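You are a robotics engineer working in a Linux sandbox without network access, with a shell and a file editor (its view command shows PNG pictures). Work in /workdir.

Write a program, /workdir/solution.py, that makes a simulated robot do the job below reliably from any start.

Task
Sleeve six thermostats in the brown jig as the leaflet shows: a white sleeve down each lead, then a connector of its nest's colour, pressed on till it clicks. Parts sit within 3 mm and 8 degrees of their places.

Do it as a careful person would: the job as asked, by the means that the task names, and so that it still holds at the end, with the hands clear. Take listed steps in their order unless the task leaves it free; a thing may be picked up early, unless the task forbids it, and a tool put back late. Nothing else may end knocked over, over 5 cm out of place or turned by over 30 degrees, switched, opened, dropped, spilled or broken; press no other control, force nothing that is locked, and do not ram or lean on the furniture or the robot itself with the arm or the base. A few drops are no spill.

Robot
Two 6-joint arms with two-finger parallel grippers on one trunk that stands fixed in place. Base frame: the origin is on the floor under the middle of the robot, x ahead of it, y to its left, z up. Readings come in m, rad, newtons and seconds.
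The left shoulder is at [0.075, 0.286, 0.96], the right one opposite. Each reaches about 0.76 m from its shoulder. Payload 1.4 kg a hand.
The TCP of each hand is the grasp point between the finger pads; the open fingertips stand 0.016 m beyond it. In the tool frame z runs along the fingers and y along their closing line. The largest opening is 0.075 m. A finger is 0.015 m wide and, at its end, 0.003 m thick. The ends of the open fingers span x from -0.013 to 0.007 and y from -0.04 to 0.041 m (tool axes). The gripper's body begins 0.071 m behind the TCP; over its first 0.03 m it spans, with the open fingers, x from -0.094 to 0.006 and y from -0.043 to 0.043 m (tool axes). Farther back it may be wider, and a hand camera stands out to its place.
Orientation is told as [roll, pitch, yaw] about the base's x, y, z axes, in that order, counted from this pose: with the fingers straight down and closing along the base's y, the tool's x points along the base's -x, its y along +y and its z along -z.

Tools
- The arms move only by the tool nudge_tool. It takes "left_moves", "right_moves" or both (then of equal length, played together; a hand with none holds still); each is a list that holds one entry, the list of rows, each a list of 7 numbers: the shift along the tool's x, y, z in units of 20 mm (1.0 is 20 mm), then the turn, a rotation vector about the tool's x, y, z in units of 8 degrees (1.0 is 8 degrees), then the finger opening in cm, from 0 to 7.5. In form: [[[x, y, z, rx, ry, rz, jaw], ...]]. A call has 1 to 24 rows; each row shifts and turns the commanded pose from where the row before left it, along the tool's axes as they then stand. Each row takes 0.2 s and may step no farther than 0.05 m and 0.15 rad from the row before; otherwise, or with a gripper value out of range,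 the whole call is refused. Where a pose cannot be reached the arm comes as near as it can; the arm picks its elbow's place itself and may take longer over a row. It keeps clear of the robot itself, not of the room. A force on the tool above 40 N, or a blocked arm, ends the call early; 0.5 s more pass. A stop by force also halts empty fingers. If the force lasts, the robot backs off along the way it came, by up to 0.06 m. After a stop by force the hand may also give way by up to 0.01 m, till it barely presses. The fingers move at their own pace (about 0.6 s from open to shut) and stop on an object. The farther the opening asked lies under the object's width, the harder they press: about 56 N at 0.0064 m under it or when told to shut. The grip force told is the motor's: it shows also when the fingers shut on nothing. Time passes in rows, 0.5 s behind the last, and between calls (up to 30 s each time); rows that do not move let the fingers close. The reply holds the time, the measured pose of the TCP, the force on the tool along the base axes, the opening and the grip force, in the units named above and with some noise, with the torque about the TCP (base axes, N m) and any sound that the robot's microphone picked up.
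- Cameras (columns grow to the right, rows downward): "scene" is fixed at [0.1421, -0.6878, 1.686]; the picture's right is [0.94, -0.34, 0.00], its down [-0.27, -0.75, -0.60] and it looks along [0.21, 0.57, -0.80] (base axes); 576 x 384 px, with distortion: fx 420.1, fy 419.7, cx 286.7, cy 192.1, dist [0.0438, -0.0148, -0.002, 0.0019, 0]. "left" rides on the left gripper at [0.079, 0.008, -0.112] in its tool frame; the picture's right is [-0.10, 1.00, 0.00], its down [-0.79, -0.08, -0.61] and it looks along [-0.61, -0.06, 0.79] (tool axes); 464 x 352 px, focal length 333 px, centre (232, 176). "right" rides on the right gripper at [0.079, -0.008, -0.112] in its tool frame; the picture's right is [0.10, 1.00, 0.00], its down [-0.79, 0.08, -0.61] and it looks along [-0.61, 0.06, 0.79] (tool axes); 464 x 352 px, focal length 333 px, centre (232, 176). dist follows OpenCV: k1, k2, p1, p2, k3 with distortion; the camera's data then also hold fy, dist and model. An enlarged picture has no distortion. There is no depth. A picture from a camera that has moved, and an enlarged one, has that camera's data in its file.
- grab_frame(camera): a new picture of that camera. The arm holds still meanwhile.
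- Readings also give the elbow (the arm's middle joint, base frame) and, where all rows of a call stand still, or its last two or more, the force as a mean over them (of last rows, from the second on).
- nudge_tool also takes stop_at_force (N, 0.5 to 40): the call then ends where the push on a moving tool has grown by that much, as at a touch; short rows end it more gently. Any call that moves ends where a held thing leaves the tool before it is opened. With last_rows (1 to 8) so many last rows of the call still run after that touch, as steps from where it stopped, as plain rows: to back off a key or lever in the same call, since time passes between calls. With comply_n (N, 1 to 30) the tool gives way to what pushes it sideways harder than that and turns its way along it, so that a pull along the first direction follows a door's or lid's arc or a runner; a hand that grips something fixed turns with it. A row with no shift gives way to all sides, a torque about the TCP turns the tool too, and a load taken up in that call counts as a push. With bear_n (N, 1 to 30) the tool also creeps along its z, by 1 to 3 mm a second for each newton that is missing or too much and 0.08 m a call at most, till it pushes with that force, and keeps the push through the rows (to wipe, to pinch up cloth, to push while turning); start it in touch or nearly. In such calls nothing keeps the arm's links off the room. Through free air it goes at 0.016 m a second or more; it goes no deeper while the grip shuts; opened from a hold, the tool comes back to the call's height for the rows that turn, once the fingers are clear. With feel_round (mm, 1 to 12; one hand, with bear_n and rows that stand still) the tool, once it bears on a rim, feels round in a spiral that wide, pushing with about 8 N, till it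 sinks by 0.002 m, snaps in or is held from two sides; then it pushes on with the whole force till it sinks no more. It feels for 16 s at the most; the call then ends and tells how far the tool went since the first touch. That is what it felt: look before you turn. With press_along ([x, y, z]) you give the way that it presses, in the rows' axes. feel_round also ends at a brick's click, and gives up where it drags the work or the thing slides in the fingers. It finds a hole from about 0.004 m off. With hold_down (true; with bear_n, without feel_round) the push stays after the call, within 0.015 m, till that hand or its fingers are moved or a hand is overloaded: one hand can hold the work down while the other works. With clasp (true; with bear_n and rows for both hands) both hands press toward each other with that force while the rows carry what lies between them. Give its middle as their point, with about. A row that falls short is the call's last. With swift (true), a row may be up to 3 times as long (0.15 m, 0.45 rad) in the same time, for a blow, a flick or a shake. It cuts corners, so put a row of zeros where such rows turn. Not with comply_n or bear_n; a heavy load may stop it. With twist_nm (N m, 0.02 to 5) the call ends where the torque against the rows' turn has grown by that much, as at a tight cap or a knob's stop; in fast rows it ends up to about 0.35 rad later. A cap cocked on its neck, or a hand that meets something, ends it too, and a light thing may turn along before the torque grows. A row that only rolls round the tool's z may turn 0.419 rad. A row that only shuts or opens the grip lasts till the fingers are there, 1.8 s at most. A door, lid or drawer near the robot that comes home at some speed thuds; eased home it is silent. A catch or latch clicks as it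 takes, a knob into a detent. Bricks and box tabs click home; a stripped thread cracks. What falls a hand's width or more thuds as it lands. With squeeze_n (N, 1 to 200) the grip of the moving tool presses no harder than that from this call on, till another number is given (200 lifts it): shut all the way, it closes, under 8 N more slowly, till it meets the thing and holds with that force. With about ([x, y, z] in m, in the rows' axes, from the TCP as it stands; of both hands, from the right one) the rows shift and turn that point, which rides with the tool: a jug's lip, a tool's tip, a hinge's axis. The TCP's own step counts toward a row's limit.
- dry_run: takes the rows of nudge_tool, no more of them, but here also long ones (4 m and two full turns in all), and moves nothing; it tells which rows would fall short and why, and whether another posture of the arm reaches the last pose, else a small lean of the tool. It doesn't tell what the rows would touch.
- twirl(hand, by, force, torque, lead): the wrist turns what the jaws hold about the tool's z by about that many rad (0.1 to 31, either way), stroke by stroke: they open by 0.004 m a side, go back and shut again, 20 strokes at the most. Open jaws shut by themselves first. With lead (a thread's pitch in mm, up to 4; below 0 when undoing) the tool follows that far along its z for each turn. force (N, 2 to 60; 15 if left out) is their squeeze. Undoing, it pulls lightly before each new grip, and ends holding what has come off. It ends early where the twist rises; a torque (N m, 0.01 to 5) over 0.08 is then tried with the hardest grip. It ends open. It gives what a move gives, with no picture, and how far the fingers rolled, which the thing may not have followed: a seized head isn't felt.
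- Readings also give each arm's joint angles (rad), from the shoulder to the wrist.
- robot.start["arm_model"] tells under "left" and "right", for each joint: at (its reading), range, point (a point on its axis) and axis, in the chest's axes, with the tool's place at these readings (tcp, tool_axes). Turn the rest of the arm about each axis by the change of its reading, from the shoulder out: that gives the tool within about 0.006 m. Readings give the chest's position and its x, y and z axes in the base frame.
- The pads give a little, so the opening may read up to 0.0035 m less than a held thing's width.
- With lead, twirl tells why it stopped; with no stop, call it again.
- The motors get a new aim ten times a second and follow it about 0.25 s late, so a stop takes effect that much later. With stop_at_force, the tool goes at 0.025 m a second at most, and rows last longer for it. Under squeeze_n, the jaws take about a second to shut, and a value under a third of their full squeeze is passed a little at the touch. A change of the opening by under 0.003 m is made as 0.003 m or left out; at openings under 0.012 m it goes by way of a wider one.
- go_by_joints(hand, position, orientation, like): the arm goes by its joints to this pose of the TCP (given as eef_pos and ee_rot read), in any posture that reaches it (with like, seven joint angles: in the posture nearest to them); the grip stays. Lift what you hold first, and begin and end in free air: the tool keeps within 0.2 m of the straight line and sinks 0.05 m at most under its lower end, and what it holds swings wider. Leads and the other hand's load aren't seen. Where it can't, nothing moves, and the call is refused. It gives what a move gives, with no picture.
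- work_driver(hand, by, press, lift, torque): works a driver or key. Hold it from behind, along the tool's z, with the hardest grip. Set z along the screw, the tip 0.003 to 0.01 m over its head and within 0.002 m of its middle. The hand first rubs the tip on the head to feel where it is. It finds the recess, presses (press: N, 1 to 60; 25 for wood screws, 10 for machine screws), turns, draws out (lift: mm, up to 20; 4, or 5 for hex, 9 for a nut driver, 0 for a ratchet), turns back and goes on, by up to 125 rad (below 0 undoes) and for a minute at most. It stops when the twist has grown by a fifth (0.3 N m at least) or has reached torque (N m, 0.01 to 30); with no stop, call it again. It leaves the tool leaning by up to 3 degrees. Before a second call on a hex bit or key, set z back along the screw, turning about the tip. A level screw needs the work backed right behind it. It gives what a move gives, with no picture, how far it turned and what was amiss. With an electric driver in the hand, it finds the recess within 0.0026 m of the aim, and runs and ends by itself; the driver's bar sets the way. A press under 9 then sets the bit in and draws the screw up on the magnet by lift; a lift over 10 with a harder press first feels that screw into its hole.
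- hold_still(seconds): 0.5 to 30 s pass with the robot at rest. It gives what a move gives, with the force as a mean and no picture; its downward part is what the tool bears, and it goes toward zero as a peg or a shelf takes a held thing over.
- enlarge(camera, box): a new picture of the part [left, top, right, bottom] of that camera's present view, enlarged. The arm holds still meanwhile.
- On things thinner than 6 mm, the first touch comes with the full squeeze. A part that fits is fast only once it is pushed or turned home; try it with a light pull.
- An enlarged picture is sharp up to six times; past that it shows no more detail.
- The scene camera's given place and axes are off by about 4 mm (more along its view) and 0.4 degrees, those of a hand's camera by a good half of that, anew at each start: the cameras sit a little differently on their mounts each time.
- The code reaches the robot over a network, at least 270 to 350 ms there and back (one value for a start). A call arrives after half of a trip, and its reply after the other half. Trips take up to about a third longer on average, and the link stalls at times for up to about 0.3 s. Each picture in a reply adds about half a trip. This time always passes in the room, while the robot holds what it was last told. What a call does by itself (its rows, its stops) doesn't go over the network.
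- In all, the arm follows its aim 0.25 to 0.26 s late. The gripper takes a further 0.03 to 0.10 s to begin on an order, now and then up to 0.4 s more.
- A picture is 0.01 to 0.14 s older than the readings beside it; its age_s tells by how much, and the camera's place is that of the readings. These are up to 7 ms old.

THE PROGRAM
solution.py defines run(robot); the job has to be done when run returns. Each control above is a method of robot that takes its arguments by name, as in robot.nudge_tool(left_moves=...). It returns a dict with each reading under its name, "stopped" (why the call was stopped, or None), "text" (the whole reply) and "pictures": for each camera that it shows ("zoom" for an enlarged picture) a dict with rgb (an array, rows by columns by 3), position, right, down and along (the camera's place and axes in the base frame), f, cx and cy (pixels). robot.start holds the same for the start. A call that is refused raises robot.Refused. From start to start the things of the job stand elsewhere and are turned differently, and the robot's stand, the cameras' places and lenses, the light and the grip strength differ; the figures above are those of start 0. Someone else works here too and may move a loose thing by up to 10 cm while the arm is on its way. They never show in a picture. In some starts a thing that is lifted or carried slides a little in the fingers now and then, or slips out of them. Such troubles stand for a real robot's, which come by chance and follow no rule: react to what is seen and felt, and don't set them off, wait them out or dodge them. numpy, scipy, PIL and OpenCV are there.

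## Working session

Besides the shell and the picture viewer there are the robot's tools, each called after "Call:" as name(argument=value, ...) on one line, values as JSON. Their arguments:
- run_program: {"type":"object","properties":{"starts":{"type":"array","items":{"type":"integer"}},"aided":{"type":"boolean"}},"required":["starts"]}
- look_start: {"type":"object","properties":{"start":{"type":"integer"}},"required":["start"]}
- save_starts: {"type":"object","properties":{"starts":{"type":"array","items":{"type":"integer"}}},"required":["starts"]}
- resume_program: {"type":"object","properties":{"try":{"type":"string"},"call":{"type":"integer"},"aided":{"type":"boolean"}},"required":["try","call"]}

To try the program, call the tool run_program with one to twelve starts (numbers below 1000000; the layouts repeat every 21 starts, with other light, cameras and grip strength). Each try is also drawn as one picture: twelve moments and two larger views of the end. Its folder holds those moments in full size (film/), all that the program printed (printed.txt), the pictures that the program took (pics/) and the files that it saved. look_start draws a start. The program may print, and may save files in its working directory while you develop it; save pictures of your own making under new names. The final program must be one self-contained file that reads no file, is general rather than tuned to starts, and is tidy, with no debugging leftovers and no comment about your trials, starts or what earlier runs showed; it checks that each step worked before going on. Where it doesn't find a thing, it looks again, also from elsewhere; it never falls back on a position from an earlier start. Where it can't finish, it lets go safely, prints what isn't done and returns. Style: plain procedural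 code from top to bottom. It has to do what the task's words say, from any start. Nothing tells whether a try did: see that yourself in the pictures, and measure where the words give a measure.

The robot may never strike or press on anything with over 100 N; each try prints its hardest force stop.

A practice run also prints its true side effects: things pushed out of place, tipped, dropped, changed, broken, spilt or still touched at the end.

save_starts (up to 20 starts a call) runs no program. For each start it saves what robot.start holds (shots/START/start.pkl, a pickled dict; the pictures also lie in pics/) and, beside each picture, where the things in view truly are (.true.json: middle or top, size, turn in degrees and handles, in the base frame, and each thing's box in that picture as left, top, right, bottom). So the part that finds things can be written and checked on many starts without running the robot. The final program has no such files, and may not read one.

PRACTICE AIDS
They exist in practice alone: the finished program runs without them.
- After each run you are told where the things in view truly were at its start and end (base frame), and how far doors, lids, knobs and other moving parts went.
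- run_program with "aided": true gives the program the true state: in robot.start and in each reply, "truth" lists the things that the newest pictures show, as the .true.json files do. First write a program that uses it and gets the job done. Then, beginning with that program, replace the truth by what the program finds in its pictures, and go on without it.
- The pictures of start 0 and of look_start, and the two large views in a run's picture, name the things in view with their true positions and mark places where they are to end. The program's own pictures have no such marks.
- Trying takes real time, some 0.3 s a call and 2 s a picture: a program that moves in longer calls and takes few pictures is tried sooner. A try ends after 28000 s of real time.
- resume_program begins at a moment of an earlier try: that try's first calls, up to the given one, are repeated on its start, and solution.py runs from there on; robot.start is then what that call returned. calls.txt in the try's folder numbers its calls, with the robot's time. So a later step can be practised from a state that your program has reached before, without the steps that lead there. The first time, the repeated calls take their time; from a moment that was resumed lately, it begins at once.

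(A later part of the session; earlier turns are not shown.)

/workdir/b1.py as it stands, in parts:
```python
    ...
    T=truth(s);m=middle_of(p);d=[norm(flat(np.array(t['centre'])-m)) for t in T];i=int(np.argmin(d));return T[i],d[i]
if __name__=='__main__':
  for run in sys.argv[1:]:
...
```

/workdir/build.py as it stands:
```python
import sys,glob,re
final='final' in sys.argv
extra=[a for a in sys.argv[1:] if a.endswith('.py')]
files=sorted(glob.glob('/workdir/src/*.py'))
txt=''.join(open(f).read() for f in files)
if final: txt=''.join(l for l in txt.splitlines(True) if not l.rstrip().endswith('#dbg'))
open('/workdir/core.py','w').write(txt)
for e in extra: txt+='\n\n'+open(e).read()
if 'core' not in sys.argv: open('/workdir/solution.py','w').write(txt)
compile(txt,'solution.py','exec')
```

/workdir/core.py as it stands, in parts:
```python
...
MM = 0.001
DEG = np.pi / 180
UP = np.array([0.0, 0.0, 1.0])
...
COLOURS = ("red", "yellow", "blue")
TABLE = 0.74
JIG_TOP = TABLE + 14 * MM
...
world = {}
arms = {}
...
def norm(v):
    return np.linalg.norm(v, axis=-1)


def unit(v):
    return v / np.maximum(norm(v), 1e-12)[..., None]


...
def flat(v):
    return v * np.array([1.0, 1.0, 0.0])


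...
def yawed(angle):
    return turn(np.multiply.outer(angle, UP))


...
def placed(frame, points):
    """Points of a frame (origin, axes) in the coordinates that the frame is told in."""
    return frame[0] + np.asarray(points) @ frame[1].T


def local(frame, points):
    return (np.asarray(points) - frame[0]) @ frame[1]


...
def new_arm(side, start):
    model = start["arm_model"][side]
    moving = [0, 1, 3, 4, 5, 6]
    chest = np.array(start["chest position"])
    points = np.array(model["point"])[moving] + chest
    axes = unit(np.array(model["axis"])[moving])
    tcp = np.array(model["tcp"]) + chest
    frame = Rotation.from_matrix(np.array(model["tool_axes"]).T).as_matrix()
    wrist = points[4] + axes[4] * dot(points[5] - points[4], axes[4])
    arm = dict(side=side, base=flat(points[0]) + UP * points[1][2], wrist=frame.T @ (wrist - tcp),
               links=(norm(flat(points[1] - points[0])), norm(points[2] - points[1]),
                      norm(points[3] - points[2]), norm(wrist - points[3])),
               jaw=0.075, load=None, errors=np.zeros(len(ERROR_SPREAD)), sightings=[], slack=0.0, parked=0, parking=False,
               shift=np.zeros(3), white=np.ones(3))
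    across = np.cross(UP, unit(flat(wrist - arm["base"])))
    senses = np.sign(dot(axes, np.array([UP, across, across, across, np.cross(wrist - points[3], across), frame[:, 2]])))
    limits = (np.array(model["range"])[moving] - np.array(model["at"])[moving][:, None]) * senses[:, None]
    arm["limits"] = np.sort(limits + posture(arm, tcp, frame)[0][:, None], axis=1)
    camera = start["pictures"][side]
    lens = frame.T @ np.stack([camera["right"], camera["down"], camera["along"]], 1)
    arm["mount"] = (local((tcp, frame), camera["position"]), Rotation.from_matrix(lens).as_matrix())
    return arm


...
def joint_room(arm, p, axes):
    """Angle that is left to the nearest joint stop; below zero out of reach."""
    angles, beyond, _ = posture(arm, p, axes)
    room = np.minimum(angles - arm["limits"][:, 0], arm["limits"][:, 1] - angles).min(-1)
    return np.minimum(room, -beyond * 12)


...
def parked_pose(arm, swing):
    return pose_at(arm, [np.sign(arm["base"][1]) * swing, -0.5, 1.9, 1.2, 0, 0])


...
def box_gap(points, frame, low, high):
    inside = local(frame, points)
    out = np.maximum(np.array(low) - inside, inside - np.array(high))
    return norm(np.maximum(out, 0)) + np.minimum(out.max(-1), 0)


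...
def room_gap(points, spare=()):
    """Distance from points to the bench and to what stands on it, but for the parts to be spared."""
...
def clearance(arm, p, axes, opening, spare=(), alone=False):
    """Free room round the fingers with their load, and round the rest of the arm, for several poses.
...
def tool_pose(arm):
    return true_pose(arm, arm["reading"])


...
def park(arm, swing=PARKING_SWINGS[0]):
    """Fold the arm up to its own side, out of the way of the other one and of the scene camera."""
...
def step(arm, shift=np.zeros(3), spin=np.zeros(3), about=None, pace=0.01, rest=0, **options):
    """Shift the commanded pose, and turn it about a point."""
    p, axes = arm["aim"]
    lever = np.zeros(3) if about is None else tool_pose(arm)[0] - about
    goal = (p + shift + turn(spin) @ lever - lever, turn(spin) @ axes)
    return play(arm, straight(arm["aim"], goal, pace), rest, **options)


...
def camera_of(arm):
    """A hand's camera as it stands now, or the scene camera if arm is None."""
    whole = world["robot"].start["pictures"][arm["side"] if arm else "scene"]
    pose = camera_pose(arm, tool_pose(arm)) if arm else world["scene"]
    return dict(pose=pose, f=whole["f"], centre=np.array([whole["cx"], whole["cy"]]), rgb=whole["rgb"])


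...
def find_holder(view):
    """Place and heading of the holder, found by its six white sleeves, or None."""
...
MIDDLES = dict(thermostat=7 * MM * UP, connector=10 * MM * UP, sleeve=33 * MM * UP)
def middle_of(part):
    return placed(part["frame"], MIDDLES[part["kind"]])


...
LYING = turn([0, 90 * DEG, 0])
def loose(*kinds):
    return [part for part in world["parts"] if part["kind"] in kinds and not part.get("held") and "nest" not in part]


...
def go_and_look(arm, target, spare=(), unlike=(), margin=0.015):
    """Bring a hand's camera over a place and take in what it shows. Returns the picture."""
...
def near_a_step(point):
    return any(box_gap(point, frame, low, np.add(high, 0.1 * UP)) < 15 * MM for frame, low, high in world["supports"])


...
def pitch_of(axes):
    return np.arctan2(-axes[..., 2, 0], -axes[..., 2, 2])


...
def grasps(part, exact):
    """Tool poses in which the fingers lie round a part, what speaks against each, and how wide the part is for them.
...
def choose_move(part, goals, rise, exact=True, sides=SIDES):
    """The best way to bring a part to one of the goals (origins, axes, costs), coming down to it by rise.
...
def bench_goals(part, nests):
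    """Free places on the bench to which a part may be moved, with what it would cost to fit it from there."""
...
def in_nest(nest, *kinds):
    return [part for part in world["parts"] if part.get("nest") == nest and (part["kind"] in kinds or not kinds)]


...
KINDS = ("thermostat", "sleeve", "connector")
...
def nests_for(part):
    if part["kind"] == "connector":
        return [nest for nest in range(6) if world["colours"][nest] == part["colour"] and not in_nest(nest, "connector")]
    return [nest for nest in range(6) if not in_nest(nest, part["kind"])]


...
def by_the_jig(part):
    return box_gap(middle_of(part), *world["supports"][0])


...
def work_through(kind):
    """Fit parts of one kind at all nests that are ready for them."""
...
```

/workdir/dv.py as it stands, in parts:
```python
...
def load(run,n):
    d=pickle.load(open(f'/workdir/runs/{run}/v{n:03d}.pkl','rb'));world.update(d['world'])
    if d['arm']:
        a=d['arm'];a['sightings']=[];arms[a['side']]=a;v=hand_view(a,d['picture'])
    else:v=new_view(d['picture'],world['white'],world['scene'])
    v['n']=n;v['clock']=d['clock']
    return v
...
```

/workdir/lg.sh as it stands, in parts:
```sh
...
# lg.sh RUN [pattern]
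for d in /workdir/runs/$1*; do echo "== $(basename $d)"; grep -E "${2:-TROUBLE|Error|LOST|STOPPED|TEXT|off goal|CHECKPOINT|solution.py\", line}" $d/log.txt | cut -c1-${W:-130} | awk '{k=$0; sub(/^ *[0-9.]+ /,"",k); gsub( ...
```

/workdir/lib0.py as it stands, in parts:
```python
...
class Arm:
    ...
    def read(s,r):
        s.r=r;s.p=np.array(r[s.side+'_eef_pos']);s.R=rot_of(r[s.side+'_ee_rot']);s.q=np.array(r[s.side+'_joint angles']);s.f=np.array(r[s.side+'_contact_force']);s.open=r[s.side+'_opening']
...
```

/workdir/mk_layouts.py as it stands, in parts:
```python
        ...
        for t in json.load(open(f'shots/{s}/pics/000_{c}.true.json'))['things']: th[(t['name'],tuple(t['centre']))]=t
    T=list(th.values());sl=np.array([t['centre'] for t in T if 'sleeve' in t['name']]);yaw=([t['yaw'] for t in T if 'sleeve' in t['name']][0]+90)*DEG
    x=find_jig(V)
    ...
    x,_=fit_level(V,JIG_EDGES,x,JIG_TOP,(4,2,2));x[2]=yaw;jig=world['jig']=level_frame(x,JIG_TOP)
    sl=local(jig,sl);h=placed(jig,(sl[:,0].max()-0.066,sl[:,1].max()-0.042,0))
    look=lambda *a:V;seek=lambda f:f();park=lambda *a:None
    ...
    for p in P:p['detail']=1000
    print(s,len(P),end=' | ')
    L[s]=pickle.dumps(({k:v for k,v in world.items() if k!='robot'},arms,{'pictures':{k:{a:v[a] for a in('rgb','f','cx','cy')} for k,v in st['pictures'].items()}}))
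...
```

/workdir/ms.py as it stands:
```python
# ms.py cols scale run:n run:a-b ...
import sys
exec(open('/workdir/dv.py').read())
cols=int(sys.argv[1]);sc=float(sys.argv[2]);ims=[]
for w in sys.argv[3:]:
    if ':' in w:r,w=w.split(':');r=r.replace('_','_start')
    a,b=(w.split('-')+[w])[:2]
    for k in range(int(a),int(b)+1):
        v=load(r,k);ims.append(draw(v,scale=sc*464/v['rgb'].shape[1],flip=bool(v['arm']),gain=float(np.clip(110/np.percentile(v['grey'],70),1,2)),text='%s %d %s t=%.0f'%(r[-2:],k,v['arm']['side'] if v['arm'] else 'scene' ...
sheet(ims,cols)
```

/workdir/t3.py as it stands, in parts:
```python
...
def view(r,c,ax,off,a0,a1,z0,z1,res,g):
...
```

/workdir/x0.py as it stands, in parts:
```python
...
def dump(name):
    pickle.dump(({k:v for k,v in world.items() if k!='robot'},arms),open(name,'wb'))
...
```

```bash
cd /workdir && ls shots && python3 - <<'E'
import json,glob
for s in (4,10,1):
    for c in ['scene','left','right']:
        T=json.load(open(f'shots/{s}/pics/000_{c}.true.json'))['things']
        print(s,c,len(T),[t['name'][-10:] for t in T])
T=json.load(open(f'shots/1/pics/000_scene.true.json'))
print(T.keys(),T['things'][0])
E
```

```text
0
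1
10
11
12
13
14
15
16
17
18
19
2
3
4
5
6
7
8
9
4 scene 16 ['thermostat', 'ort sleeve', 'thermostat', 'ort sleeve', 'thermostat', 'ort sleeve', 'thermostat', 'ort sleeve', 'thermostat', 'ort sleeve', 'thermostat', 'ort sleeve', ' connector', ' connector', ' connector', ' connector']
4 left 16 ['thermostat', 'ort sleeve', 'thermostat', 'ort sleeve', 'thermostat', 'ort sleeve', 'thermostat', 'ort sleeve', 'thermostat', 'ort sleeve', 'thermostat', 'ort sleeve', ' connector', ' connector', ' connector', ' connector']
4 right 16 ['thermostat', 'ort sleeve', 'thermostat', 'ort sleeve', 'thermostat', 'ort sleeve', 'thermostat', 'ort sleeve', 'thermostat', 'ort sleeve', 'thermostat', 'ort sleeve', ' connector', ' connector', ' connector', ' connector']
10 scene 16 ['thermostat', 'thermostat', 'thermostat', 'thermostat', 'thermostat', 'thermostat', ' connector', ' connector', ' connector', ' connector', ' connector', ' connector', 'mic spacer', ' stop ring', 'mic spacer', 'ng spindle']
10 left 16 ['thermostat', 'thermostat', 'thermostat', 'thermostat', 'thermostat', 'thermostat', ' connector', ' connector', ' connector', ' connector', ' connector', ' connector', 'mic spacer', ' stop ring', 'mic spacer', 'ng spindle']
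10 right 16 ['thermostat', 'thermostat', 'thermostat', 'thermostat', 'thermostat', 'thermostat', ' connector', ' connector', ' connector', ' connector', ' connector', ' connector', 'mic spacer', ' stop ring', 'mic spacer', 'ng spindle']
1 scene 16 ['thermostat', 'ort sleeve', 'thermostat', 'ort sleeve', 'thermostat', 'ort sleeve', 'thermostat', 'ort sleeve', 'thermostat', 'ort sleeve', 'thermostat', 'ort sleeve', ' connector', ' connector', ' connector', ' connector']
1 left 16 ['thermostat', 'ort sleeve', 'thermostat', 'ort sleeve', 'thermostat', 'ort sleeve', 'thermostat', 'ort sleeve', 'thermostat', 'ort sleeve', 'thermostat', 'ort sleeve', ' connector', ' connector', ' connector', ' connector']
1 right 16 ['thermostat', 'ort sleeve', 'thermostat', 'ort sleeve', 'thermostat', 'ort sleeve', 'thermostat', 'ort sleeve', 'thermostat', 'ort sleeve', 'thermostat', 'ort sleeve', ' connector', ' connector', ' connector', ' connector']
dict_keys(['time_s', 'things']) {'name': 'stiff-lead thermostat', 'centre': [0.777, 0.181, 0.787], 'size': [0.03, 0.018, 0.094], 'yaw': 100.0, 'tilt': 0, 'foot_top_z': [0.74, 0.834], 'box': [129, 292, 147, 334]}
```

View /workdir/start0/pics/000_scene.png

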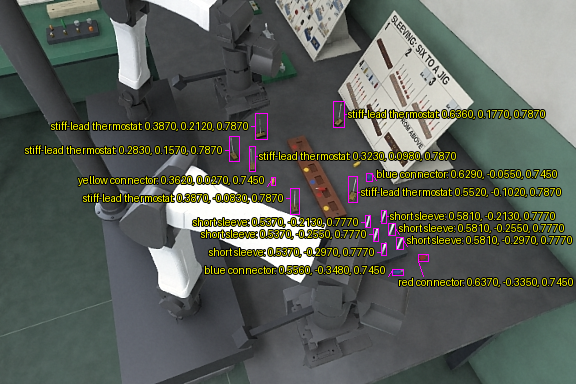

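```bash
cd /workdir && python3 - <<'E'
from PIL import Image
import pickle,numpy as np
ims=[Image.fromarray(pickle.load(open(f'shots/{s}/start.pkl','rb'))['pictures']['scene']['rgb']) for s in (4,10)]
W=Image.new('RGB',(576*2,384))
for i,m in enumerate(ims):W.paste(m,(576*i,0))
W=W.resize((int(1152*1.4),int(384*1.4)),Image.BICUBIC);W.save('pics/a.png')
E
```

```text
(no output)
```

View /workdir/pics/a.png

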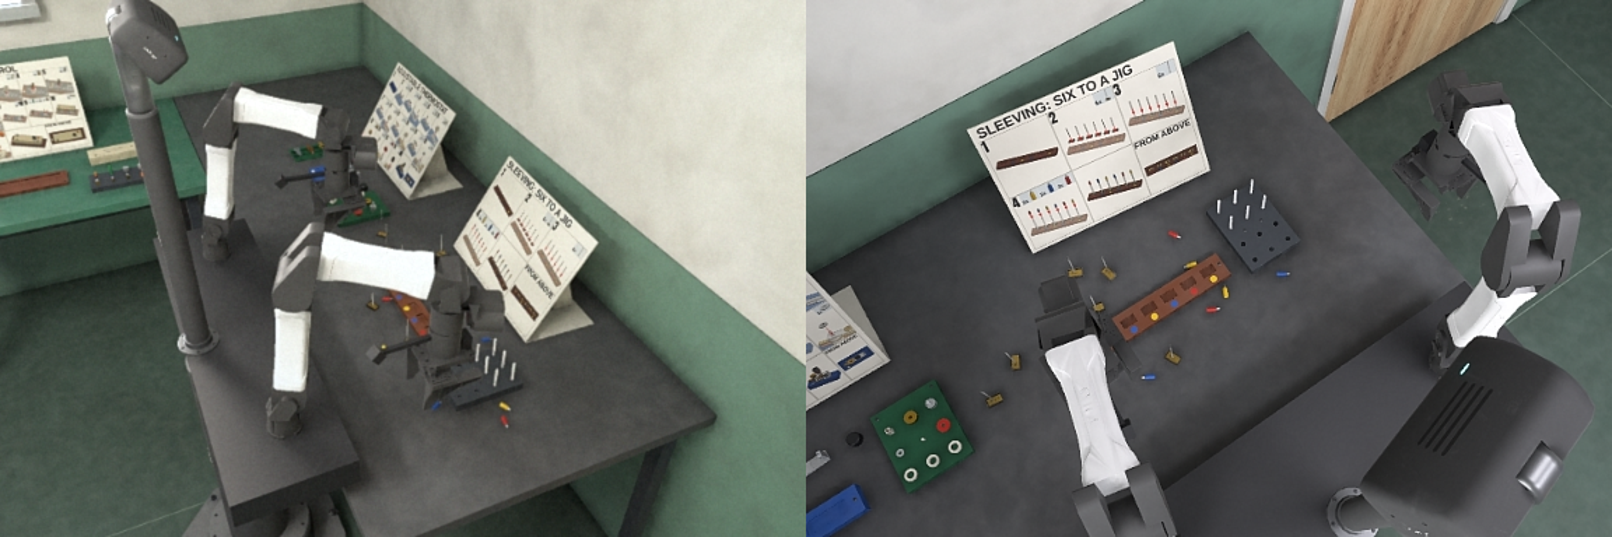

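```bash
cd /workdir && python3 build.py core && python3 - <<'E'
t=open('mk_layouts.py').read()
t=t.replace("""T=list(th.values());sl=np.array([t['centre'] for t in T if 'sleeve' in t['name']]);yaw=([t['yaw'] for t in T if 'sleeve' in t['name']][0]+90)*DEG""","""T=list(th.values());sl=np.array([t['centre'] for t in T if 'sleeve' in t['name']]);yaw=([t['yaw'] for t in T if 'sleeve' in t['name']]+[-90])[0]*DEG+np.pi/2""")
t=t.replace("""    sl=local(jig,sl);h=placed(jig,(sl[:,0].max()-0.066,sl[:,1].max()-0.042,0))""","""    if len(sl):sl=local(jig,sl);h=placed(jig,(sl[:,0].max()-0.066,sl[:,1].max()-0.042,0))
    else:h=find_holder(V)""")
t=t.replace("print(s,len(P),end=' | ')","print(s,len(P),np.round(jig[0][:2],3),np.round(yaw/DEG),end=' | ')")
open('mk_layouts.py','w').write(t)
E
python3 mk_layouts.py; ls runs | awk -F_ '{print $1}' | uniq -c | tail -8; ls runs/028_start0 | grep -v '^v[0-9]'
```

```text
0 11 [0.49 0.01] 0.0 | 1 11 [ 0.49 -0.06] 0.0 | 2 12 [ 0.48 -0.01] 0.0 | 3 12 [0.48 0.1 ] 0.0 | 4 no jig
5 12 [ 0.48 -0.1 ] 0.0 | 6 11 [ 0.35 -0.42] -45.0 | 7 11 [ 0.38 -0.32] -45.0 | 8 10 [ 0.48 -0.2 ] -45.0 | 9 11 [0.48 0.05] 0.0 | 10 12 [ 0.49 -0.01] 0.0 | 11 11 [ 0.34 -0.34] -45.0 | 12 11 [0.49 0.05] 0.0 | 13 12 [ 0.49 -0.1 ] 0.0 | 14 12 [ 0.49 -0.01] 0.0 | 15 11 [ 0.34 -0.33] -45.0 | 16 10 [ 0.48 -0.09] 0.0 | 17 11 [ 0.41 -0.28] -45.0 | 18 11 [0.49 0.05] 0.0 | 19 10 [ 0.48 -0.  ] 0.0 |       1 022
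      1 023
      1 024
      6 025
      3 026
      2 027
      5 028
      1 029
calls.txt
connector.pkl
end.pkl
film
film.png
log.txt
pics
printed.txt
ready.pkl
sleeve.pkl
solution.py
start.pkl
thermostat.pkl
```

```bash
cd /workdir && cat > mock.py <<'E'
# mock.py layouts... : kinematic dry run of the whole job
import sys,os
os.environ['OMP_NUM_THREADS']='1';os.environ['OPENBLAS_NUM_THREADS']='1'
exec(open('/workdir/core.py').read())
np.set_printoptions(linewidth=250,suppress=True,precision=2)
LOG=[]
def log(*a):
    LOG.append(' '.join(['%6.1f'%world.get('clock',0)]+[str(np.round(x,2)) if isinstance(x,(float,np.ndarray)) else str(x) for x in a]))
def play(arm,poses,rest=0,**o):
    if poses:arm['aim']=arm['reading']=poses[-1]
    arm['opening']=arm['jaw'] if arm['jaw']>0 else arm['opening']
    world['clock']+=0.2*(len(poses)+rest)+0.9
    if poses and joint_room(arm,*poses[-1])<-0.02:log('REACH',arm['side'],joint_room(arm,*poses[-1]))
    return dict(stopped=None,text='')
def look(arm,point=None,zoom=1.0):
    world['clock']+=0.6
    return dict(camera_of(arm),arm=arm,n=0,free=np.ones((352,464),np.float32))
def locate_camera(view,doubt=0):
    view['arm']['sightings']=[0]*min(len(view['arm']['sightings'])+1,5);return True
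update_parts=lambda view:None
parts_in=lambda view,colours=None:[dict(kind=p['kind'],colour=p['colour'],frame=p['frame']) for p in loose('thermostat','connector') if p['colour'] in colours]
unhidden=lambda view,part:view
fit_either_way=lambda views,part,ways,reach=0:(part['frame'],0.9,0.1)
fit_part=lambda views,part,ways,reach=0:(part['frame'],0.9)
find_rod=lambda *a:(0,0,0.9)
find_end=lambda *a:(0,0,0.9)
fit_level=lambda view,edges,x,*a:(x,0.9)
def examine(arm,part):
    go_and_look(arm,middle_of(part),[part]);part.update(examined=arm['side'],sights=[])
    if part['kind']=='connector' and near_a_step(middle_of(part)):go_and_look(arm,middle_of(part),[part],[unit(middle_of(part)-camera_of(arm)['pose'][0])])
def lower(arm,point,goal,drop,pace=0):
    z=placed(tool_pose(arm),point)[2]
    if goal[2]<TABLE+0.07:drop=min(drop,z-goal[2])
    step(arm,-drop*UP);world['clock']+=6
    return False
real_take=take
def take(part,move):
    move['arm']['opening']=move['width']
    real=globals()['set_jaw']
    def sj(arm,o,**k):
        arm['jaw']=o;arm['opening']=o or move['width']
    globals()['set_jaw']=sj
    try:real_take(part,move)
    finally:globals()['set_jaw']=real
def press(arm,watcher,part,nest,*a):
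    step(arm,-6*MM*UP);world['clock']+=25;return True
checkpoint=lambda name:log('CHECKPOINT',name)
print_=print
def print(*a,**k):LOG.append(' '.join(map(str,a)))
exec(open('/workdir/mock_extra.py').read())
def load_layout(s):
    w,a,st=pickle.loads(pickle.load(open('/workdir/layouts.pkl','rb'))[s%100])
    class R:start=st;Refused=KeyError
    world.clear();world.update(w,robot=R,clock=0);arms.clear();arms.update(a)
    rng=np.random.default_rng(s)
    world['colours']=list(rng.permutation(['red','blue','yellow']*2))
    for c in COLOURS:
        while sum(p['colour']==c for p in loose('connector'))<2:
            q=placed(world['jig'],(rng.uniform(-0.15,0.13),rng.uniform(-0.35,0.1),TABLE-JIG_TOP+4.5*MM))
            if room_gap((q+6*MM*UP)[None])[0]>10*MM and min(box_gap(q,*b) for b in world['boxes'])>0.018 and min(norm(flat(middle_of(p)-q)) for p in world['parts'])>0.035:
                Rr=yawed(rng.uniform(0,6.3))@LYING;world['parts'].append(dict(kind='connector',colour=c,frame=(q-Rr@MIDDLES['connector'],Rr),detail=1000))
    for arm in arms.values():
        arm['aim']=arm['reading']=parked_pose(arm,0.9);arm['parked']=0.9;arm['sightings']=[0,0,0];arm['follow']=0
        for k,v in new_fields.items():arm.setdefault(k,v)
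if __name__=='__main__':
  for s in map(int,sys.argv[1:]):
    if s%100==4:continue
    load_layout(s);LOG.clear();t0=time.process_time()
    try:do_job()
    except Exception:LOG.append(traceback.format_exc());print_('EXC',traceback.format_exc().splitlines()[-3:])
    open(f'/workdir/mocklog/{s}.txt','w').write('\n'.join(LOG)+'\n')
    pickle.dump(({k:v for k,v in world.items() if k!='robot'},arms),open(f'/workdir/mocklog/{s}.pkl','wb'))
    T='\n'.join(LOG);import re,collections
    c=collections.Counter(re.sub(r'^.*?TROUBLE:? ?','',l)[:60] for l in LOG if 'TROUBLE' in l)
    print_(s,'nests',''.join(str(len(in_nest(n))) for n in range(6)),'t %.0f cpu %.0f'%(world['clock'],time.process_time()-t0),'aside',T.count('ASIDE'),'reach',T.count('REACH'),dict(c),flush=True)
E
cat > mock_extra.py <<'E'
new_fields={}
def do_job():
    for kind in KINDS:work_through(kind)
    for arm in arms.values():park(arm)
E
mkdir -p mocklog; cat > mk.sh <<'E'
#!/bin/bash
# mk.sh layouts...
cd /workdir; python3 build.py core; echo "$@" | tr ' ' '\n' | xargs -P2 -n1 python3 mock.py 2>&1 | sort -n | cut -c1-${W:-260}
E
chmod +x mk.sh; time ./mk.sh 0 1 5 6
```

```text
0 nests 333333 t 1372 cpu 28 aside 4 reach 0 {'in fit: no second camera can see the nest': 4}
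1 nests 333330 t 1628 cpu 40 aside 4 reach 0 {'in fit: no second camera can see the nest': 35, 'no second camera can see the nest': 7}
5 nests 333333 t 1611 cpu 93 aside 5 reach 0 {'in fit: no second camera can see the nest': 10, 'no second camera can see the nest': 2}
6 nests 333323 t 1772 cpu 34 aside 3 reach 0 {'in fit: no second camera can see the nest': 33, 'no second camera can see the nest': 6}
real	2m6.009s
user	3m13.877s
sys	0m3.509s
```

```bash
cd /workdir && for s in 0 1 5 6; do echo == $s; grep -E "TAKE|TROUBLE in|ASIDE" mocklog/$s.txt | awk '{k=$0; sub(/^ *[0-9.]+ /,"",k); if(k!=p)print; p=k}' | grep -B1 TROUBLE | grep TAKE | cut -c1-110 | head -8; done; grep -c . mocklog/5.txt; grep -E "TAKE conn|ASIDE" mocklog/5.txt | cut -c1-130 | head -12
```

```text
== 0
 732.5 TAKE connector yellow left cost 2.76 pitch 10.0 grip [-14.68  -3.12  17.76] 20.0
== 1
 156.5 TAKE thermostat yellow right cost 0.08 pitch 25.0 grip [ 0.  0. 32.] 22.4
 212.8 TAKE thermostat yellow right cost 0.08 pitch 25.0 grip [ 0.  0. 32.] 22.4
 265.9 TAKE thermostat yellow right cost 0.08 pitch 25.0 grip [ 0.  0. 32.] 22.4
 319.0 TAKE thermostat yellow right cost 0.08 pitch 25.0 grip [ 0.  0. 32.] 22.4
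 372.1 TAKE thermostat yellow right cost 0.08 pitch 25.0 grip [ 0.  0. 32.] 22.4
 425.2 TAKE thermostat yellow right cost 0.08 pitch 25.0 grip [ 0.  0. 32.] 22.4
 715.0 TAKE thermostat yellow right cost 0.51 pitch 25.0 grip [ 0.  0. 45.] 22.4
== 5
 398.8 TAKE thermostat yellow right cost 5.8 pitch 32.5 grip [ 0.  0. 32.] 22.4
1060.6 TAKE connector yellow right cost 1.05 pitch 20.0 grip [-13.43  -0.    19.95] 20.0
== 6
 494.4 TAKE sleeve None right cost 0.56 pitch 25.0 grip [ 0.  0. 38.] 25.0
 613.5 TAKE sleeve None right cost 0.56 pitch 25.0 grip [ 0.  0. 38.] 25.0
 734.6 TAKE sleeve None right cost 0.56 pitch 25.0 grip [ 0.  0. 38.] 25.0
1130.7 TAKE connector blue right cost 2.49 pitch -5.0 grip [-13.68  -2.91  16.63] 20.0
1373.5 TAKE connector blue right cost 0.16 pitch -20.0 grip [-13.09   0.    19.95] 20.0
1447.2 TAKE connector blue right cost 0.16 pitch -20.0 grip [-13.09   0.    19.95] 20.0
1511.2 TAKE connector blue right cost 0.16 pitch -20.0 grip [-13.09   0.    19.95] 20.0
1575.2 TAKE connector blue right cost 0.16 pitch -20.0 grip [-13.09   0.    19.95] 20.0
341
  11.9 TAKE connector red right cost 2.08 pitch 5.0 grip [-18.05  -0.    16.63] 20.0
  31.3 ASIDE connector [370.4  -87.91 744.5 ]
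  60.3 TAKE connector red right cost 0.4 pitch -5.0 grip [-12.46  -0.    16.63] 20.0
  78.7 ASIDE connector [ 365.4  -179.25  744.5 ]
 363.9 ASIDE thermostat [400.4  145.75 740.  ]
 530.3 ASIDE thermostat [400.4  145.75 740.  ]
 927.7 TAKE connector yellow right cost 5.15 pitch -0.0 grip [-11.   0.  13.] 31.0
 946.1 ASIDE connector [360.4    2.09 744.5 ]
 978.0 TAKE connector blue right cost 3.06 pitch 20.0 grip [-14.63   3.11  19.95] 14.0
1060.6 TAKE connector yellow right cost 1.05 pitch 20.0 grip [-13.43  -0.    19.95] 20.0
1135.7 TAKE connector red right cost 0.0 pitch -15.0 grip [-13.01   0.    18.86] 20.0
1226.9 TAKE connector red right cost 0.0 pitch -15.0 grip [-13.01   0.    18.86] 20.0
```

```bash
cd /workdir && cat runs/02[5-8]*/log.txt 2>/dev/null | grep -E "TEXT|STOPPED" | sed -E 's/^ *[0-9.]+ +//; s/[-0-9.]+//g' | cut -c1-150 | sort | uniq -c | sort -rn | head -20; grep -hE "LOST|slipped" runs/028*/log.txt | head; grep -c TAKE runs/028*/log.txt; head -c 600 runs/028_start1/calls.txt; grep -hiE "leaves|left the|slip|thud" runs/*/calls.txt runs/*/printed.txt runs/*/log.txt | cut -c1-200 | head
```

```text
     72 TEXT nudge_tool ['stops so far: ']
      8 TEXT nudge_tool ['left hand out of reach, approached as far as the arm can: row  (row : the arm would meet the other arm; short by  m and  rad)']
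      7 TEXT nudge_tool ['right hand out of reach, approached as far as the arm can: row  (row : the arm is stretched; short by  m and  rad)']
      6 TEXT nudge_tool ['right hand out of reach, approached as far as the arm can: row  (row : joint  at its end ( is at the shoulder); short by  m and  rad
      6 TEXT nudge_tool ['heard: snap']
      4 TEXT nudge_tool ['right hand out of reach, approached as far as the arm can: row  (row : the arm would meet the other arm; short by  m and  rad)']
      4 TEXT nudge_tool ['left hand out of reach, approached as far as the arm can: row  (row : the arm would meet the other arm; short by  m and  rad)', 'sto
      2 TEXT nudge_tool ["right hand out of reach, approached as far as the arm can: row  (row : the arm can't take that pose from this posture; short by  m a
      1 TEXT nudge_tool ['stops so far: ', 'stopped in row  (left hand): the arm was blocked (arm near the other arm); the commanded pose is now the measured 
      1 TEXT nudge_tool ['stopped in row  (right hand): the force on the tool passed its limit at  N (the readings are from after the stop); the commanded pos
      1 STOPPED right stopped in row  (right hand): the force on the tool passed its limit at  N (the readings are from after the stop); the commanded pose is
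      1 STOPPED left stopped in row  (left hand): the arm was blocked (arm near the other arm); the commanded pose is now the measured one [     ]
 857.9 TROUBLE: a part slipped out of the left hand
Trying again: a part slipped out of the left hand
 857.9 LOST thermostat [478.99 -77.25 791.92]
runs/028_start0/log.txt:9
runs/028_start1/log.txt:28
runs/028_start12/log.txt:18
runs/028_start5/log.txt:22
runs/028_start6/log.txt:33
1 4.8 s nudge_tool
2 5.1 s enlarge
3 9.8 s nudge_tool
4 14.6 s nudge_tool
5 15.0 s enlarge
6 19.6 s nudge_tool
7 19.9 s enlarge
8 20.7 s enlarge
9 21.2 s enlarge
10 21.8 s enlarge
11 22.3 s enlarge
12 23.2 s enlarge
13 24.0 s enlarge
14 24.7 s enlarge
15 25.9 s enlarge
16 26.6 s enlarge
17 27.2 s enlarge
18 28.1 s enlarge
19 29.1 s enlarge
20 29.8 s enlarge
21 30.5 s enlarge
22 36.2 s nudge_tool
23 36.5 s grab_frame
24 40.5 s nudge_tool
25 40.8 s grab_frame
26 44.9 s nudge_tool
27 45.2 s grab_frame
28 51.2 s nudge_tool
29 56.9 s nudge_tool
30 57.2 s grab_frame
31 61.1 s nudge_tool
32 61.5 s gr 328.5    TEXT nudge_tool ['heard: thud']
 857.9 TROUBLE: a part slipped out of the left hand
Trying again: a part slipped out of the left hand
```

```bash
cd /workdir && grep -l "thud" runs/*/log.txt runs/*/printed.txt; grep -l "slipped" runs/*/log.txt; f=$(grep -l "slipped" runs/028*/log.txt); grep -B12 "slipped out" $f | grep -v lower | cut -c1-170 | head -14; f=$(grep -l thud runs/*/log.txt|head -1); grep -B6 -A4 thud $f | cut -c1-150; grep -h "shut" runs/028*/log.txt | awk '{print $3,$4}' | sort | awk '{a[$1]=a[$1]" "$2} END{for(k in a)print k,a[k]}'
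```

```text
runs/024_start5/printed.txt
runs/028_start5/log.txt
 854.3   thermostat [139, 140] [True, True] [-2.11 -1.1   1.09] [-0.14  0.39 11.02] 0.32
 854.3 TROUBLE in fit: the thermostat in the hand could not be made out
 857.9 TROUBLE: a part slipped out of the left hand
Trying again: a part slipped out of the left hand
thermostat  0.0 0.0 0.0 0.0 0.0 0.0 0.1 0.2 0.5 0.5 0.7 0.7 0.7 0.7 0.7 0.7 0.7 0.7 0.8 0.8 0.8 0.8 0.8 0.8 0.9 0.9 0.9 0.9 0.9 0.9 1.0 1.0 1.0 1.0 1.0 1.0 1.0 1.0 1.0 1.1 1.1 1.1 1.1 1.1 1.2 1.2 1.2 1.2 1.2 1.2 1.2
connector  7.5 7.7 7.7 7.8 7.8 7.8 7.8 7.8 7.8 7.8 7.9 7.9 7.9 8.0 8.0 8.0 8.1 8.1 8.2 8.2
sleeve  3.5 3.6 3.6 3.7 3.7 3.8 3.9 4.1 4.1 4.1 4.1 4.1 4.1 4.1 4.1 4.2 4.2 4.2 4.3
```

```bash
cd /workdir && grep -E "  over|press|FITTED" runs/028_start6/log.txt | tail -32 | cut -c1-140 | sed -E 's/ +/ /g' | head -24; python3 ms.py 3 1.0 028_5:139 140 028_6:58 && echo ok
```

```text
1192.9 over 178 part -0.17 0.95 -0.34 0.6
1211.1 FITTED sleeve 2 -0.49
1274.2 over 184 part 0.61 6.91 0.0 0.7
1274.2 over 185 part 1.04 -2.35 1.1 0.75
1279.0 over 186 part -0.4 1.07 0.0 0.62
1279.0 over 187 part -0.38 -1.01 1.42 0.77
1295.4 over 188 part -0.15 7.87 0.0 0.69
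1295.4 over 189 part 0.7 -0.25 1.63 0.75
1298.5 press 190 7.0 [-0.25 1.46 -5.03] [-0.54 -0.49 0. ] 0.76 [2. 2.7 2.6] 14.17
1301.0 press 191 11.0 [ 0.79 -0.29 -6.96] [-0.58 -0.53 0. ] 0.75 [-2.1 -0.9 10.2] 25.5
1303.6 press 192 15.0 [ 0.48 0.44 -11.66] [-0.56 -0.51 0. ] 0.71 [-3. -0.1 12.7] 34.04
1306.4 press 193 19.0 [ 1.22 -1.45 -11.79] [-0.36 -0.33 0. ] 0.67 [-2.9 1.2 19.9] 49.0
1315.0 FITTED connector 0 0.31
1358.0 over 199 part 0.94 0.17 0.0 0.84
1358.0 over 200 part 1.44 0.26 -2.19 0.82
1364.2 over 201 part -0.24 -0.02 0.0 0.85
1364.2 over 202 part -0.73 -0.2 -0.03 0.8
1380.2 over 203 part 0.98 0.17 0.0 0.84
1380.2 over 204 part -0.94 8.07 -0.35 0.85
1386.6 over 205 part -6.31 -2.38 0.0 0.81
1386.6 over 206 part -0.68 -3.24 0.43 0.83
1390.3 over 207 part -1.01 2.93 0.0 0.61
1390.3 over 208 part 0.35 -6.0 0.66 0.8
1401.7 over 209 part 0.72 -4.43 0.0 0.77
ok
```

View /workdir/pics/a.png

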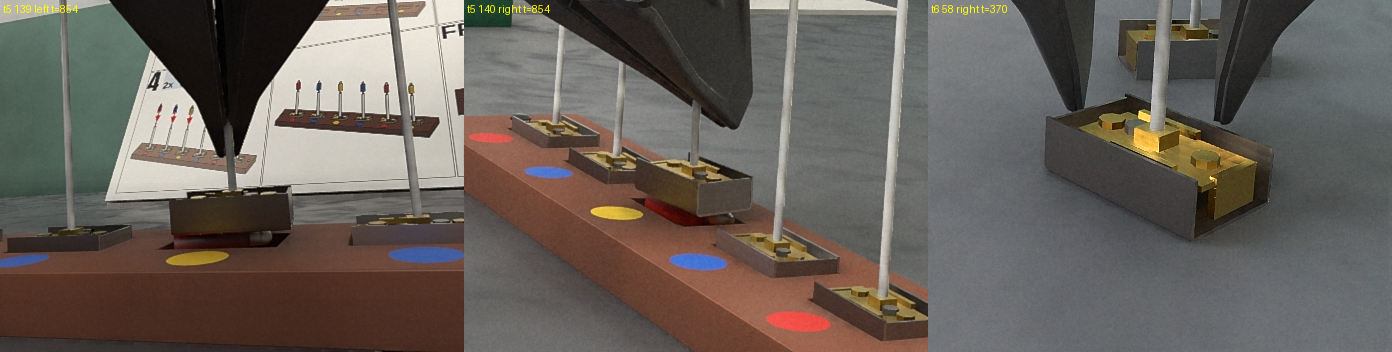

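```bash
cd /workdir && for d in runs/028_start*; do grep -B1 -E "TROUBLE.*(made out|between the|otherwise|does not show|no longer)" $d/log.txt | grep -v '^--' | sed -E 's/ +/ /g' | paste - - | sed -E "s/^/${d##*start}:/; s/[0-9.]+ TROUBLE//" | cut -c1-150; done | head -50
```

```text
0: 273.7 thermostat [49, 50] [True, True] [-0.9 1.54 0.2 ] [4.43 1.44 2.68] 0.26	  in fit: the thermostat in the hand could not be made out
0: 860.8 thermostat [124, 125] [True, True] [ 32.91 -17.75 -27.67] [12.23 15.68 2.45] 0.0	  in fit: the thermostat in the hand could not be made out
0: 871.3 thermostat [126, 127] [True, True] [-6.68 5.8 10.06] [ 6.86 8.25 11.02] 0.38	  in fit: the thermostat in the hand could not be made out
1: 870.0 seated? [0.38 0.03 0.76] [ 0.1 -0.75 0.55]	 : a thermostat does not show where it should
1:Trying again: a thermostat does not show where it should	 : a thermostat does not show where it should
1:1033.6 lead 156 -2.64 0.3 end -2.6 0.36	: the lead does not show
1:1568.4 lead 220 0.0 0.0 end -6.81 0.27	 in fit: the lead does not show
1:1619.6 lead 221 0.0 0.0 end -6.81 0.18	 in fit: the lead does not show
1:: the lead does not show	1696.0 lead 226 0.0 0.0 end -4.18 0.25
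1: in fit: the lead does not show	
12: 798.8 gone thermostat yellow [ 578.2 -254.13 767. ]	 : a thermostat is no longer where it was
12:1085.8 lead 147 1.24 0.4 end 1.34 0.68	: the lead does not show
12:1161.8 lead 157 -2.29 0.37 end -1.4 0.39	: the lead does not show
12:1236.3 lead 167 0.51 0.34 end 1.68 0.74	: the lead does not show
12:1274.9 lead 171 3.29 0.23 end 3.94 0.25	 in fit: the lead does not show
12:1280.0 lead 172 3.46 0.22 end -1.24 0.24	 in fit: the lead does not show
12:1285.4 lead 173 -1.36 0.32 end -0.4 0.49	 in fit: the lead does not show
12:1292.2 lead 174 -6.11 0.31 end -1.55 0.43	 in fit: the lead does not show
12:1298.0 lead 175 -5.59 0.24 end -5.47 0.27	 in fit: the lead does not show
12:: the lead does not show	
5: 377.4 gone connector blue [ 501.43 -252.09 758.5 ]	 : a connector is no longer where it was
5: 701.3 gone connector blue [ 502.03 -252.34 758.5 ]	 : a connector is no longer where it was
5:Trying again: a connector is no longer where it was	 : a thermostat does not show where it should
5:Trying again: a thermostat does not show where it should	 : a thermostat does not show where it should
5:Trying again: a thermostat does not show where it should	 : a thermostat does not show where it should
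5:Trying again: a thermostat does not show where it should	 : a thermostat does not show where it should
5: 773.1 thermostat [127, 128] [True, False] [-0.65 -0.6 0.99] [-0.25 0.65 1.45] 0.51	  in fit: the thermostat in the hand could not be made out
5: 788.2 thermostat [131, 132] [True, True] [ 0.05 -0.91 0.24] [ 0.86 -1.79 6.87] 0.51	  in fit: the thermostat in the hand could not be made out
5: 797.8 thermostat [133, 134] [True, True] [-2.52 -1.02 0.7 ] [ 0.55 -1.11 4.69] 0.1	  in fit: the thermostat in the hand could not be made out
5: 804.6 thermostat [135, 136] [True, True] [ 0.34 -0.42 -0.19] [-0.32 0.67 6.02] 0.49	  in fit: the thermostat in the hand could not be made out
5: 854.3 thermostat [139, 140] [True, True] [-2.11 -1.1 1.09] [-0.14 0.39 11.02] 0.32	  in fit: the thermostat in the hand could not be made out
5: 857.9 LOST thermostat [478.99 -77.25 791.92]	 : a thermostat does not show where it should
5:Trying again: a thermostat does not show where it should	 : a thermostat does not show where it should
5:Trying again: a thermostat does not show where it should	 : a thermostat does not show where it should
5: 891.9 gone thermostat yellow [151.64 200.86 747. ]	 : a thermostat is no longer where it was
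5: 923.9 line up 161 [-0.17 -3.53 -0.42] 0.7	 : the thermostat lies otherwise than was thought
5: 936.5 line up 164 [-0.21 2.11 -0.08] 0.72	 : the thermostat lies otherwise than was thought
5: 950.2 line up 167 [ 0.73 -3.65 -0.15] 0.7	 : the thermostat lies otherwise than was thought
5:1129.5 thermostat [184, 185] [True, True] [0.36 0.6 0.28] [0.42 2.52 3.78] 0.54	 in fit: the thermostat in the hand could not be made out
5:1179.9 thermostat [188, 189] [True, True] [-0.09 0.12 0.38] [0.1 0.53 3.55] 0.52	 in fit: the thermostat in the hand could not be made out
5:1231.3 thermostat [192, 193] [True, True] [-0.33 -0.4 0.01] [0.46 2.1 9.43] 0.46	 in fit: the thermostat in the hand could not be made out
5:: the thermostat in the hand could not be made out	1712.5 examined connector red [483.88 -70.43 756.38] -90.65 0.03 0.9
5:: a thermostat does not show where it should	Trying again: a thermostat does not show where it should
5:: a thermostat does not show where it should	Trying again: a thermostat does not show where it should
5:: a thermostat does not show where it should	1823.8 lead 252 -1.45 0.33 end -0.1 0.71
5:: the lead does not show	2207.7 lead 305 0.0 0.0 end 6.73 0.37
5: in fit: the lead does not show	2212.5 lead 306 0.0 0.0 end 6.74 0.36
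5: in fit: the lead does not show	2217.7 lead 307 0.0 0.0 end -4.76 0.35
5: in fit: the lead does not show	2222.7 lead 308 0.0 0.0 end -3.32 0.37
5: in fit: the lead does not show	2227.9 lead 309 0.0 0.0 end 5.3 0.33
```

```bash
cd /workdir && python3 ms.py 4 0.8 028_5:127 128 160 161 164 184 185 305 028_1:220 226 028_12:171 173
```

```text
(no output)
```

View /workdir/pics/a.png

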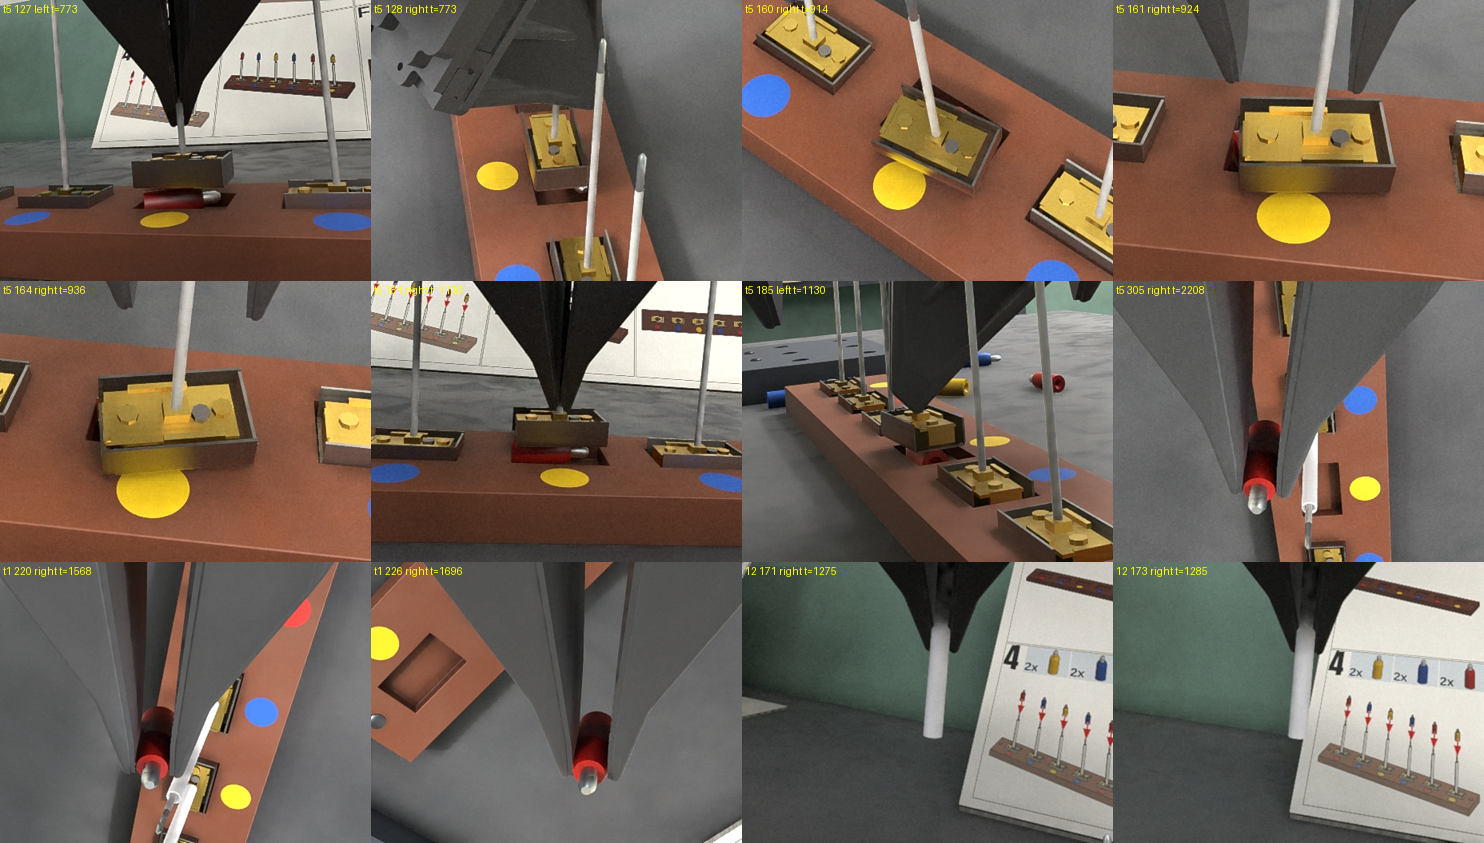

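```bash
cd /workdir && for s in 0 5; do grep -E "examined conn|TAKE conn|ASIDE" runs/028_start$s/log.txt | sed -E 's/ +/ /g' | cut -c1-120 | head -9; done; cat > t10.py <<'E'
__name__='x'
exec(open('/workdir/mock.py').read())
def state(run,name):
    w,a=pickle.load(open(f'runs/{run}/{name}.pkl','rb'));world.clear();world.update(w);arms.update(a)
    class R:start=pickle.load(open(f'runs/{run}/start.pkl','rb'))
    world['robot']=R
E
cat > t11.py <<'E'
exec(open('/workdir/t10.py').read())
for run,n in (('028_start0',12),('028_start5',12)):
    state(run,'ready')
    for k in range(20,40):
        d=pickle.load(open(f'runs/{run}/v{k:03d}.pkl','rb'))
        P=[p for p in d['world']['parts'] if p['kind']=='connector' and p.get('examined') and by_the_jig(p)<0.006 and not p.get('held')]
        if P:world.update(d['world']);break
    for p in P:
        m=choose_move(p,bench_goals(p,nests_for(p)),0.02,False)
        print_(run,k,p['colour'],local(world['jig'],middle_of(p))*1000,p['frame'][1][:,2],m and (m['cost'],m['opening']))
E
python3 t11.py
```

```text
 83.0 examined connector red [477.23 -51.3 759.37] 166.81 0.32 0.94
 103.3 examined connector red [478.08 -51.09 758.51] 166.97 0.32 0.92
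 107.9 examined connector yellow [361.84 31.7 744.5 ] 59.0 0.0 0.98
 112.5 examined connector yellow [614.14 9.66 744.5 ] 20.42 0.0 0.96
 128.7 examined connector yellow [615.77 8.15 744.5 ] 20.53 0.0 0.95
 128.7 TAKE connector yellow right cost 1.92 pitch 40.0 grip [-12.76 -0. 7.14] 20.0
 157.1 ASIDE connector [ 371.5 -162.12 744.5 ]
 180.7 examined connector blue [627.88 -50.01 744.5 ] 39.48 0.0 0.96
 185.4 examined connector blue [629.94 -50.59 744.5 ] 39.36 0.0 0.97
 92.8 examined connector red [479.82 -70.53 755.14] -61.69 -0.06 0.89
 104.1 examined connector yellow [ 500.96 -118.59 760.62] 45.03 0.02 0.96
 104.1 TAKE connector yellow right cost 0.53 pitch 7.5 grip [-12.8 -0. 14.01] 20.0
 124.4 ASIDE connector [ 365.52 -133.72 744.5 ]
 146.5 examined connector blue [ 500.76 -273.22 744.5 ] 177.89 -0.0 0.96
 151.0 examined connector yellow [ 415.83 -240.97 744.5 ] -45.06 -0.0 0.89
 154.6 examined connector red [ 367.41 -218.58 744.5 ] -81.12 -0.0 0.95
 158.9 examined connector blue [ 366.61 -328.18 744.5 ] 162.13 0.0 0.95
 167.2 examined connector yellow [ 366.74 -123.7 744.5 ] 89.39 0.0 0.93
028_start0 26 red [ -9.15 -59.3    5.37] [-0.92  0.22  0.32] None
028_start5 29 red [-0.94 28.7   1.14] [ 0.47 -0.88 -0.06] None
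```

```bash
cd /workdir && cat > t11.py <<'E'
exec(open('/workdir/t10.py').read())
for run,k in (('028_start0',26),('028_start5',29)):
    state(run,'ready');world.update(pickle.load(open(f'runs/{run}/v{k:03d}.pkl','rb'))['world'])
    p=[p for p in world['parts'] if p['kind']=='connector' and p.get('examined') and by_the_jig(p)<0.006 and not p.get('held')][0]
    P,A,c,w=grasps(p,False)
    for i in np.argsort(c)[:400:50]:
        arm=arms['right'];lifts=np.array([2,6,25,55,90])*MM
        near,far=clearance(arm,P[i]+lifts[:,None]*UP,np.array([A[i]]*5),w[i]+0.011,[p],True)
        print_(np.round(c[i],2),np.round(pitch_of(A[i])/DEG),local(world['jig'],P[i])*1000,np.round(joint_room(arm,P[i],A[i]),2),near*1000,far*1000)
E
python3 t11.py; python3 - <<'E'
import pickle,glob
for s in (0,5):
    for k in range(18,30):
        d=pickle.load(open(f'/workdir/runs/028_start{s}/v{k:03d}.pkl','rb'))
        if 75<d['clock']<104: print(s,k,round(d['clock']),end=' | ')
E
```

```text
0.0 -15.0 [-10.95 -58.88  17.61] -0.35 [-11.91 -11.91 -11.49  12.24  43.78] [-6.39 -5.13  8.4  36.4  54.01]
0.72 -20.0 [-19.15 -59.6   19.29] -0.17 [-3.27 -3.27 -3.25  6.68 34.08] [-9.65 -9.65  0.85 28.87 61.53]
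1.05 45.0 [-23.17 -56.    16.76] 0.93 [ 3.11  7.11 18.33 34.01 58.72] [-5.17 -3.26 11.4  39.62 73.93]
1.26 -15.0 [-12.28 -64.5   20.1 ] 0.29 [-1.27 -1.27 -1.27  7.94 37.67] [-7.52 -5.75  6.57 31.46 62.67]
1.61 5.0 [-14.05 -52.4   19.69] -0.48 [ 1.84  5.84 24.84 52.01 73.77] [32.67 33.57 37.8  44.38 51.82]
1.93 25.0 [ -6.31 -62.95  19.66] -0.52 [ 2.62  6.62 25.62 55.28 73.35] [27.06 29.22 39.03 61.15 84.37]
2.39 10.0 [ -7.36 -53.29  20.07] -0.34 [ 1.95  5.95 24.95 54.95 76.52] [31.26 32.19 36.59 43.43 51.16]
2.87 35.0 [ -5.63 -54.14  20.21] -1.1 [ 2.28  6.28 25.28 55.28 78.76] [28.64 29.45 33.28 39.27 46.11]
0.75 -0.0 [ 1.68 23.88 16.5 ] 0.56 [ 2.48  6.48 25.48 45.18 49.67] [ 44.89  46.53  56.67  78.1  100.64]
2.24 20.0 [-2.12 30.85 17.93] 0.44 [ 2.91  6.91 19.96 31.66 47.08] [  9.71  12.88  29.49  57.87 100.95]
2.76 5.0 [ 2.78 29.75 18.77] -0.06 [ 2.25  6.25 25.25 43.38 48.44] [41.82 40.54 44.79 51.36 58.75]
3.37 15.0 [ 1.85 31.78 19.47] -0.11 [ 2.46  6.46 25.46 39.49 48.89] [29.24 31.88 44.09 50.79 58.32]
3.66 25.0 [ 7.83 20.97 19.66] -0.14 [ 2.62  6.62 25.62 41.25 53.34] [40.1  40.99 45.18 51.65 58.94]
4.02 -20.0 [ 4.39 28.2  17.59] -0.85 [ 2.55  6.55 25.55 36.6  39.95] [24.98 28.35 35.69 41.73 48.63]
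4.41 15.0 [-4.35 16.76 20.34] 0.47 [ 2.04  5.1   6.73 20.05 43.26] [22.03 25.94 41.01 67.19 98.94]
4.82 45.0 [ 1.15 17.1  18.49] 0.19 [ 2.75  6.75 25.75 41.25 48.79] [ 39.97  43.97  62.97  90.19 108.59]
0 22 78 | 0 23 78 | 0 24 83 | 0 25 83 | 0 26 99 | 0 27 99 | 0 28 103 | 0 29 103 | 5 25 87 | 5 26 87 | 5 27 93 | 5 28 93 | 5 29 99 | 
```

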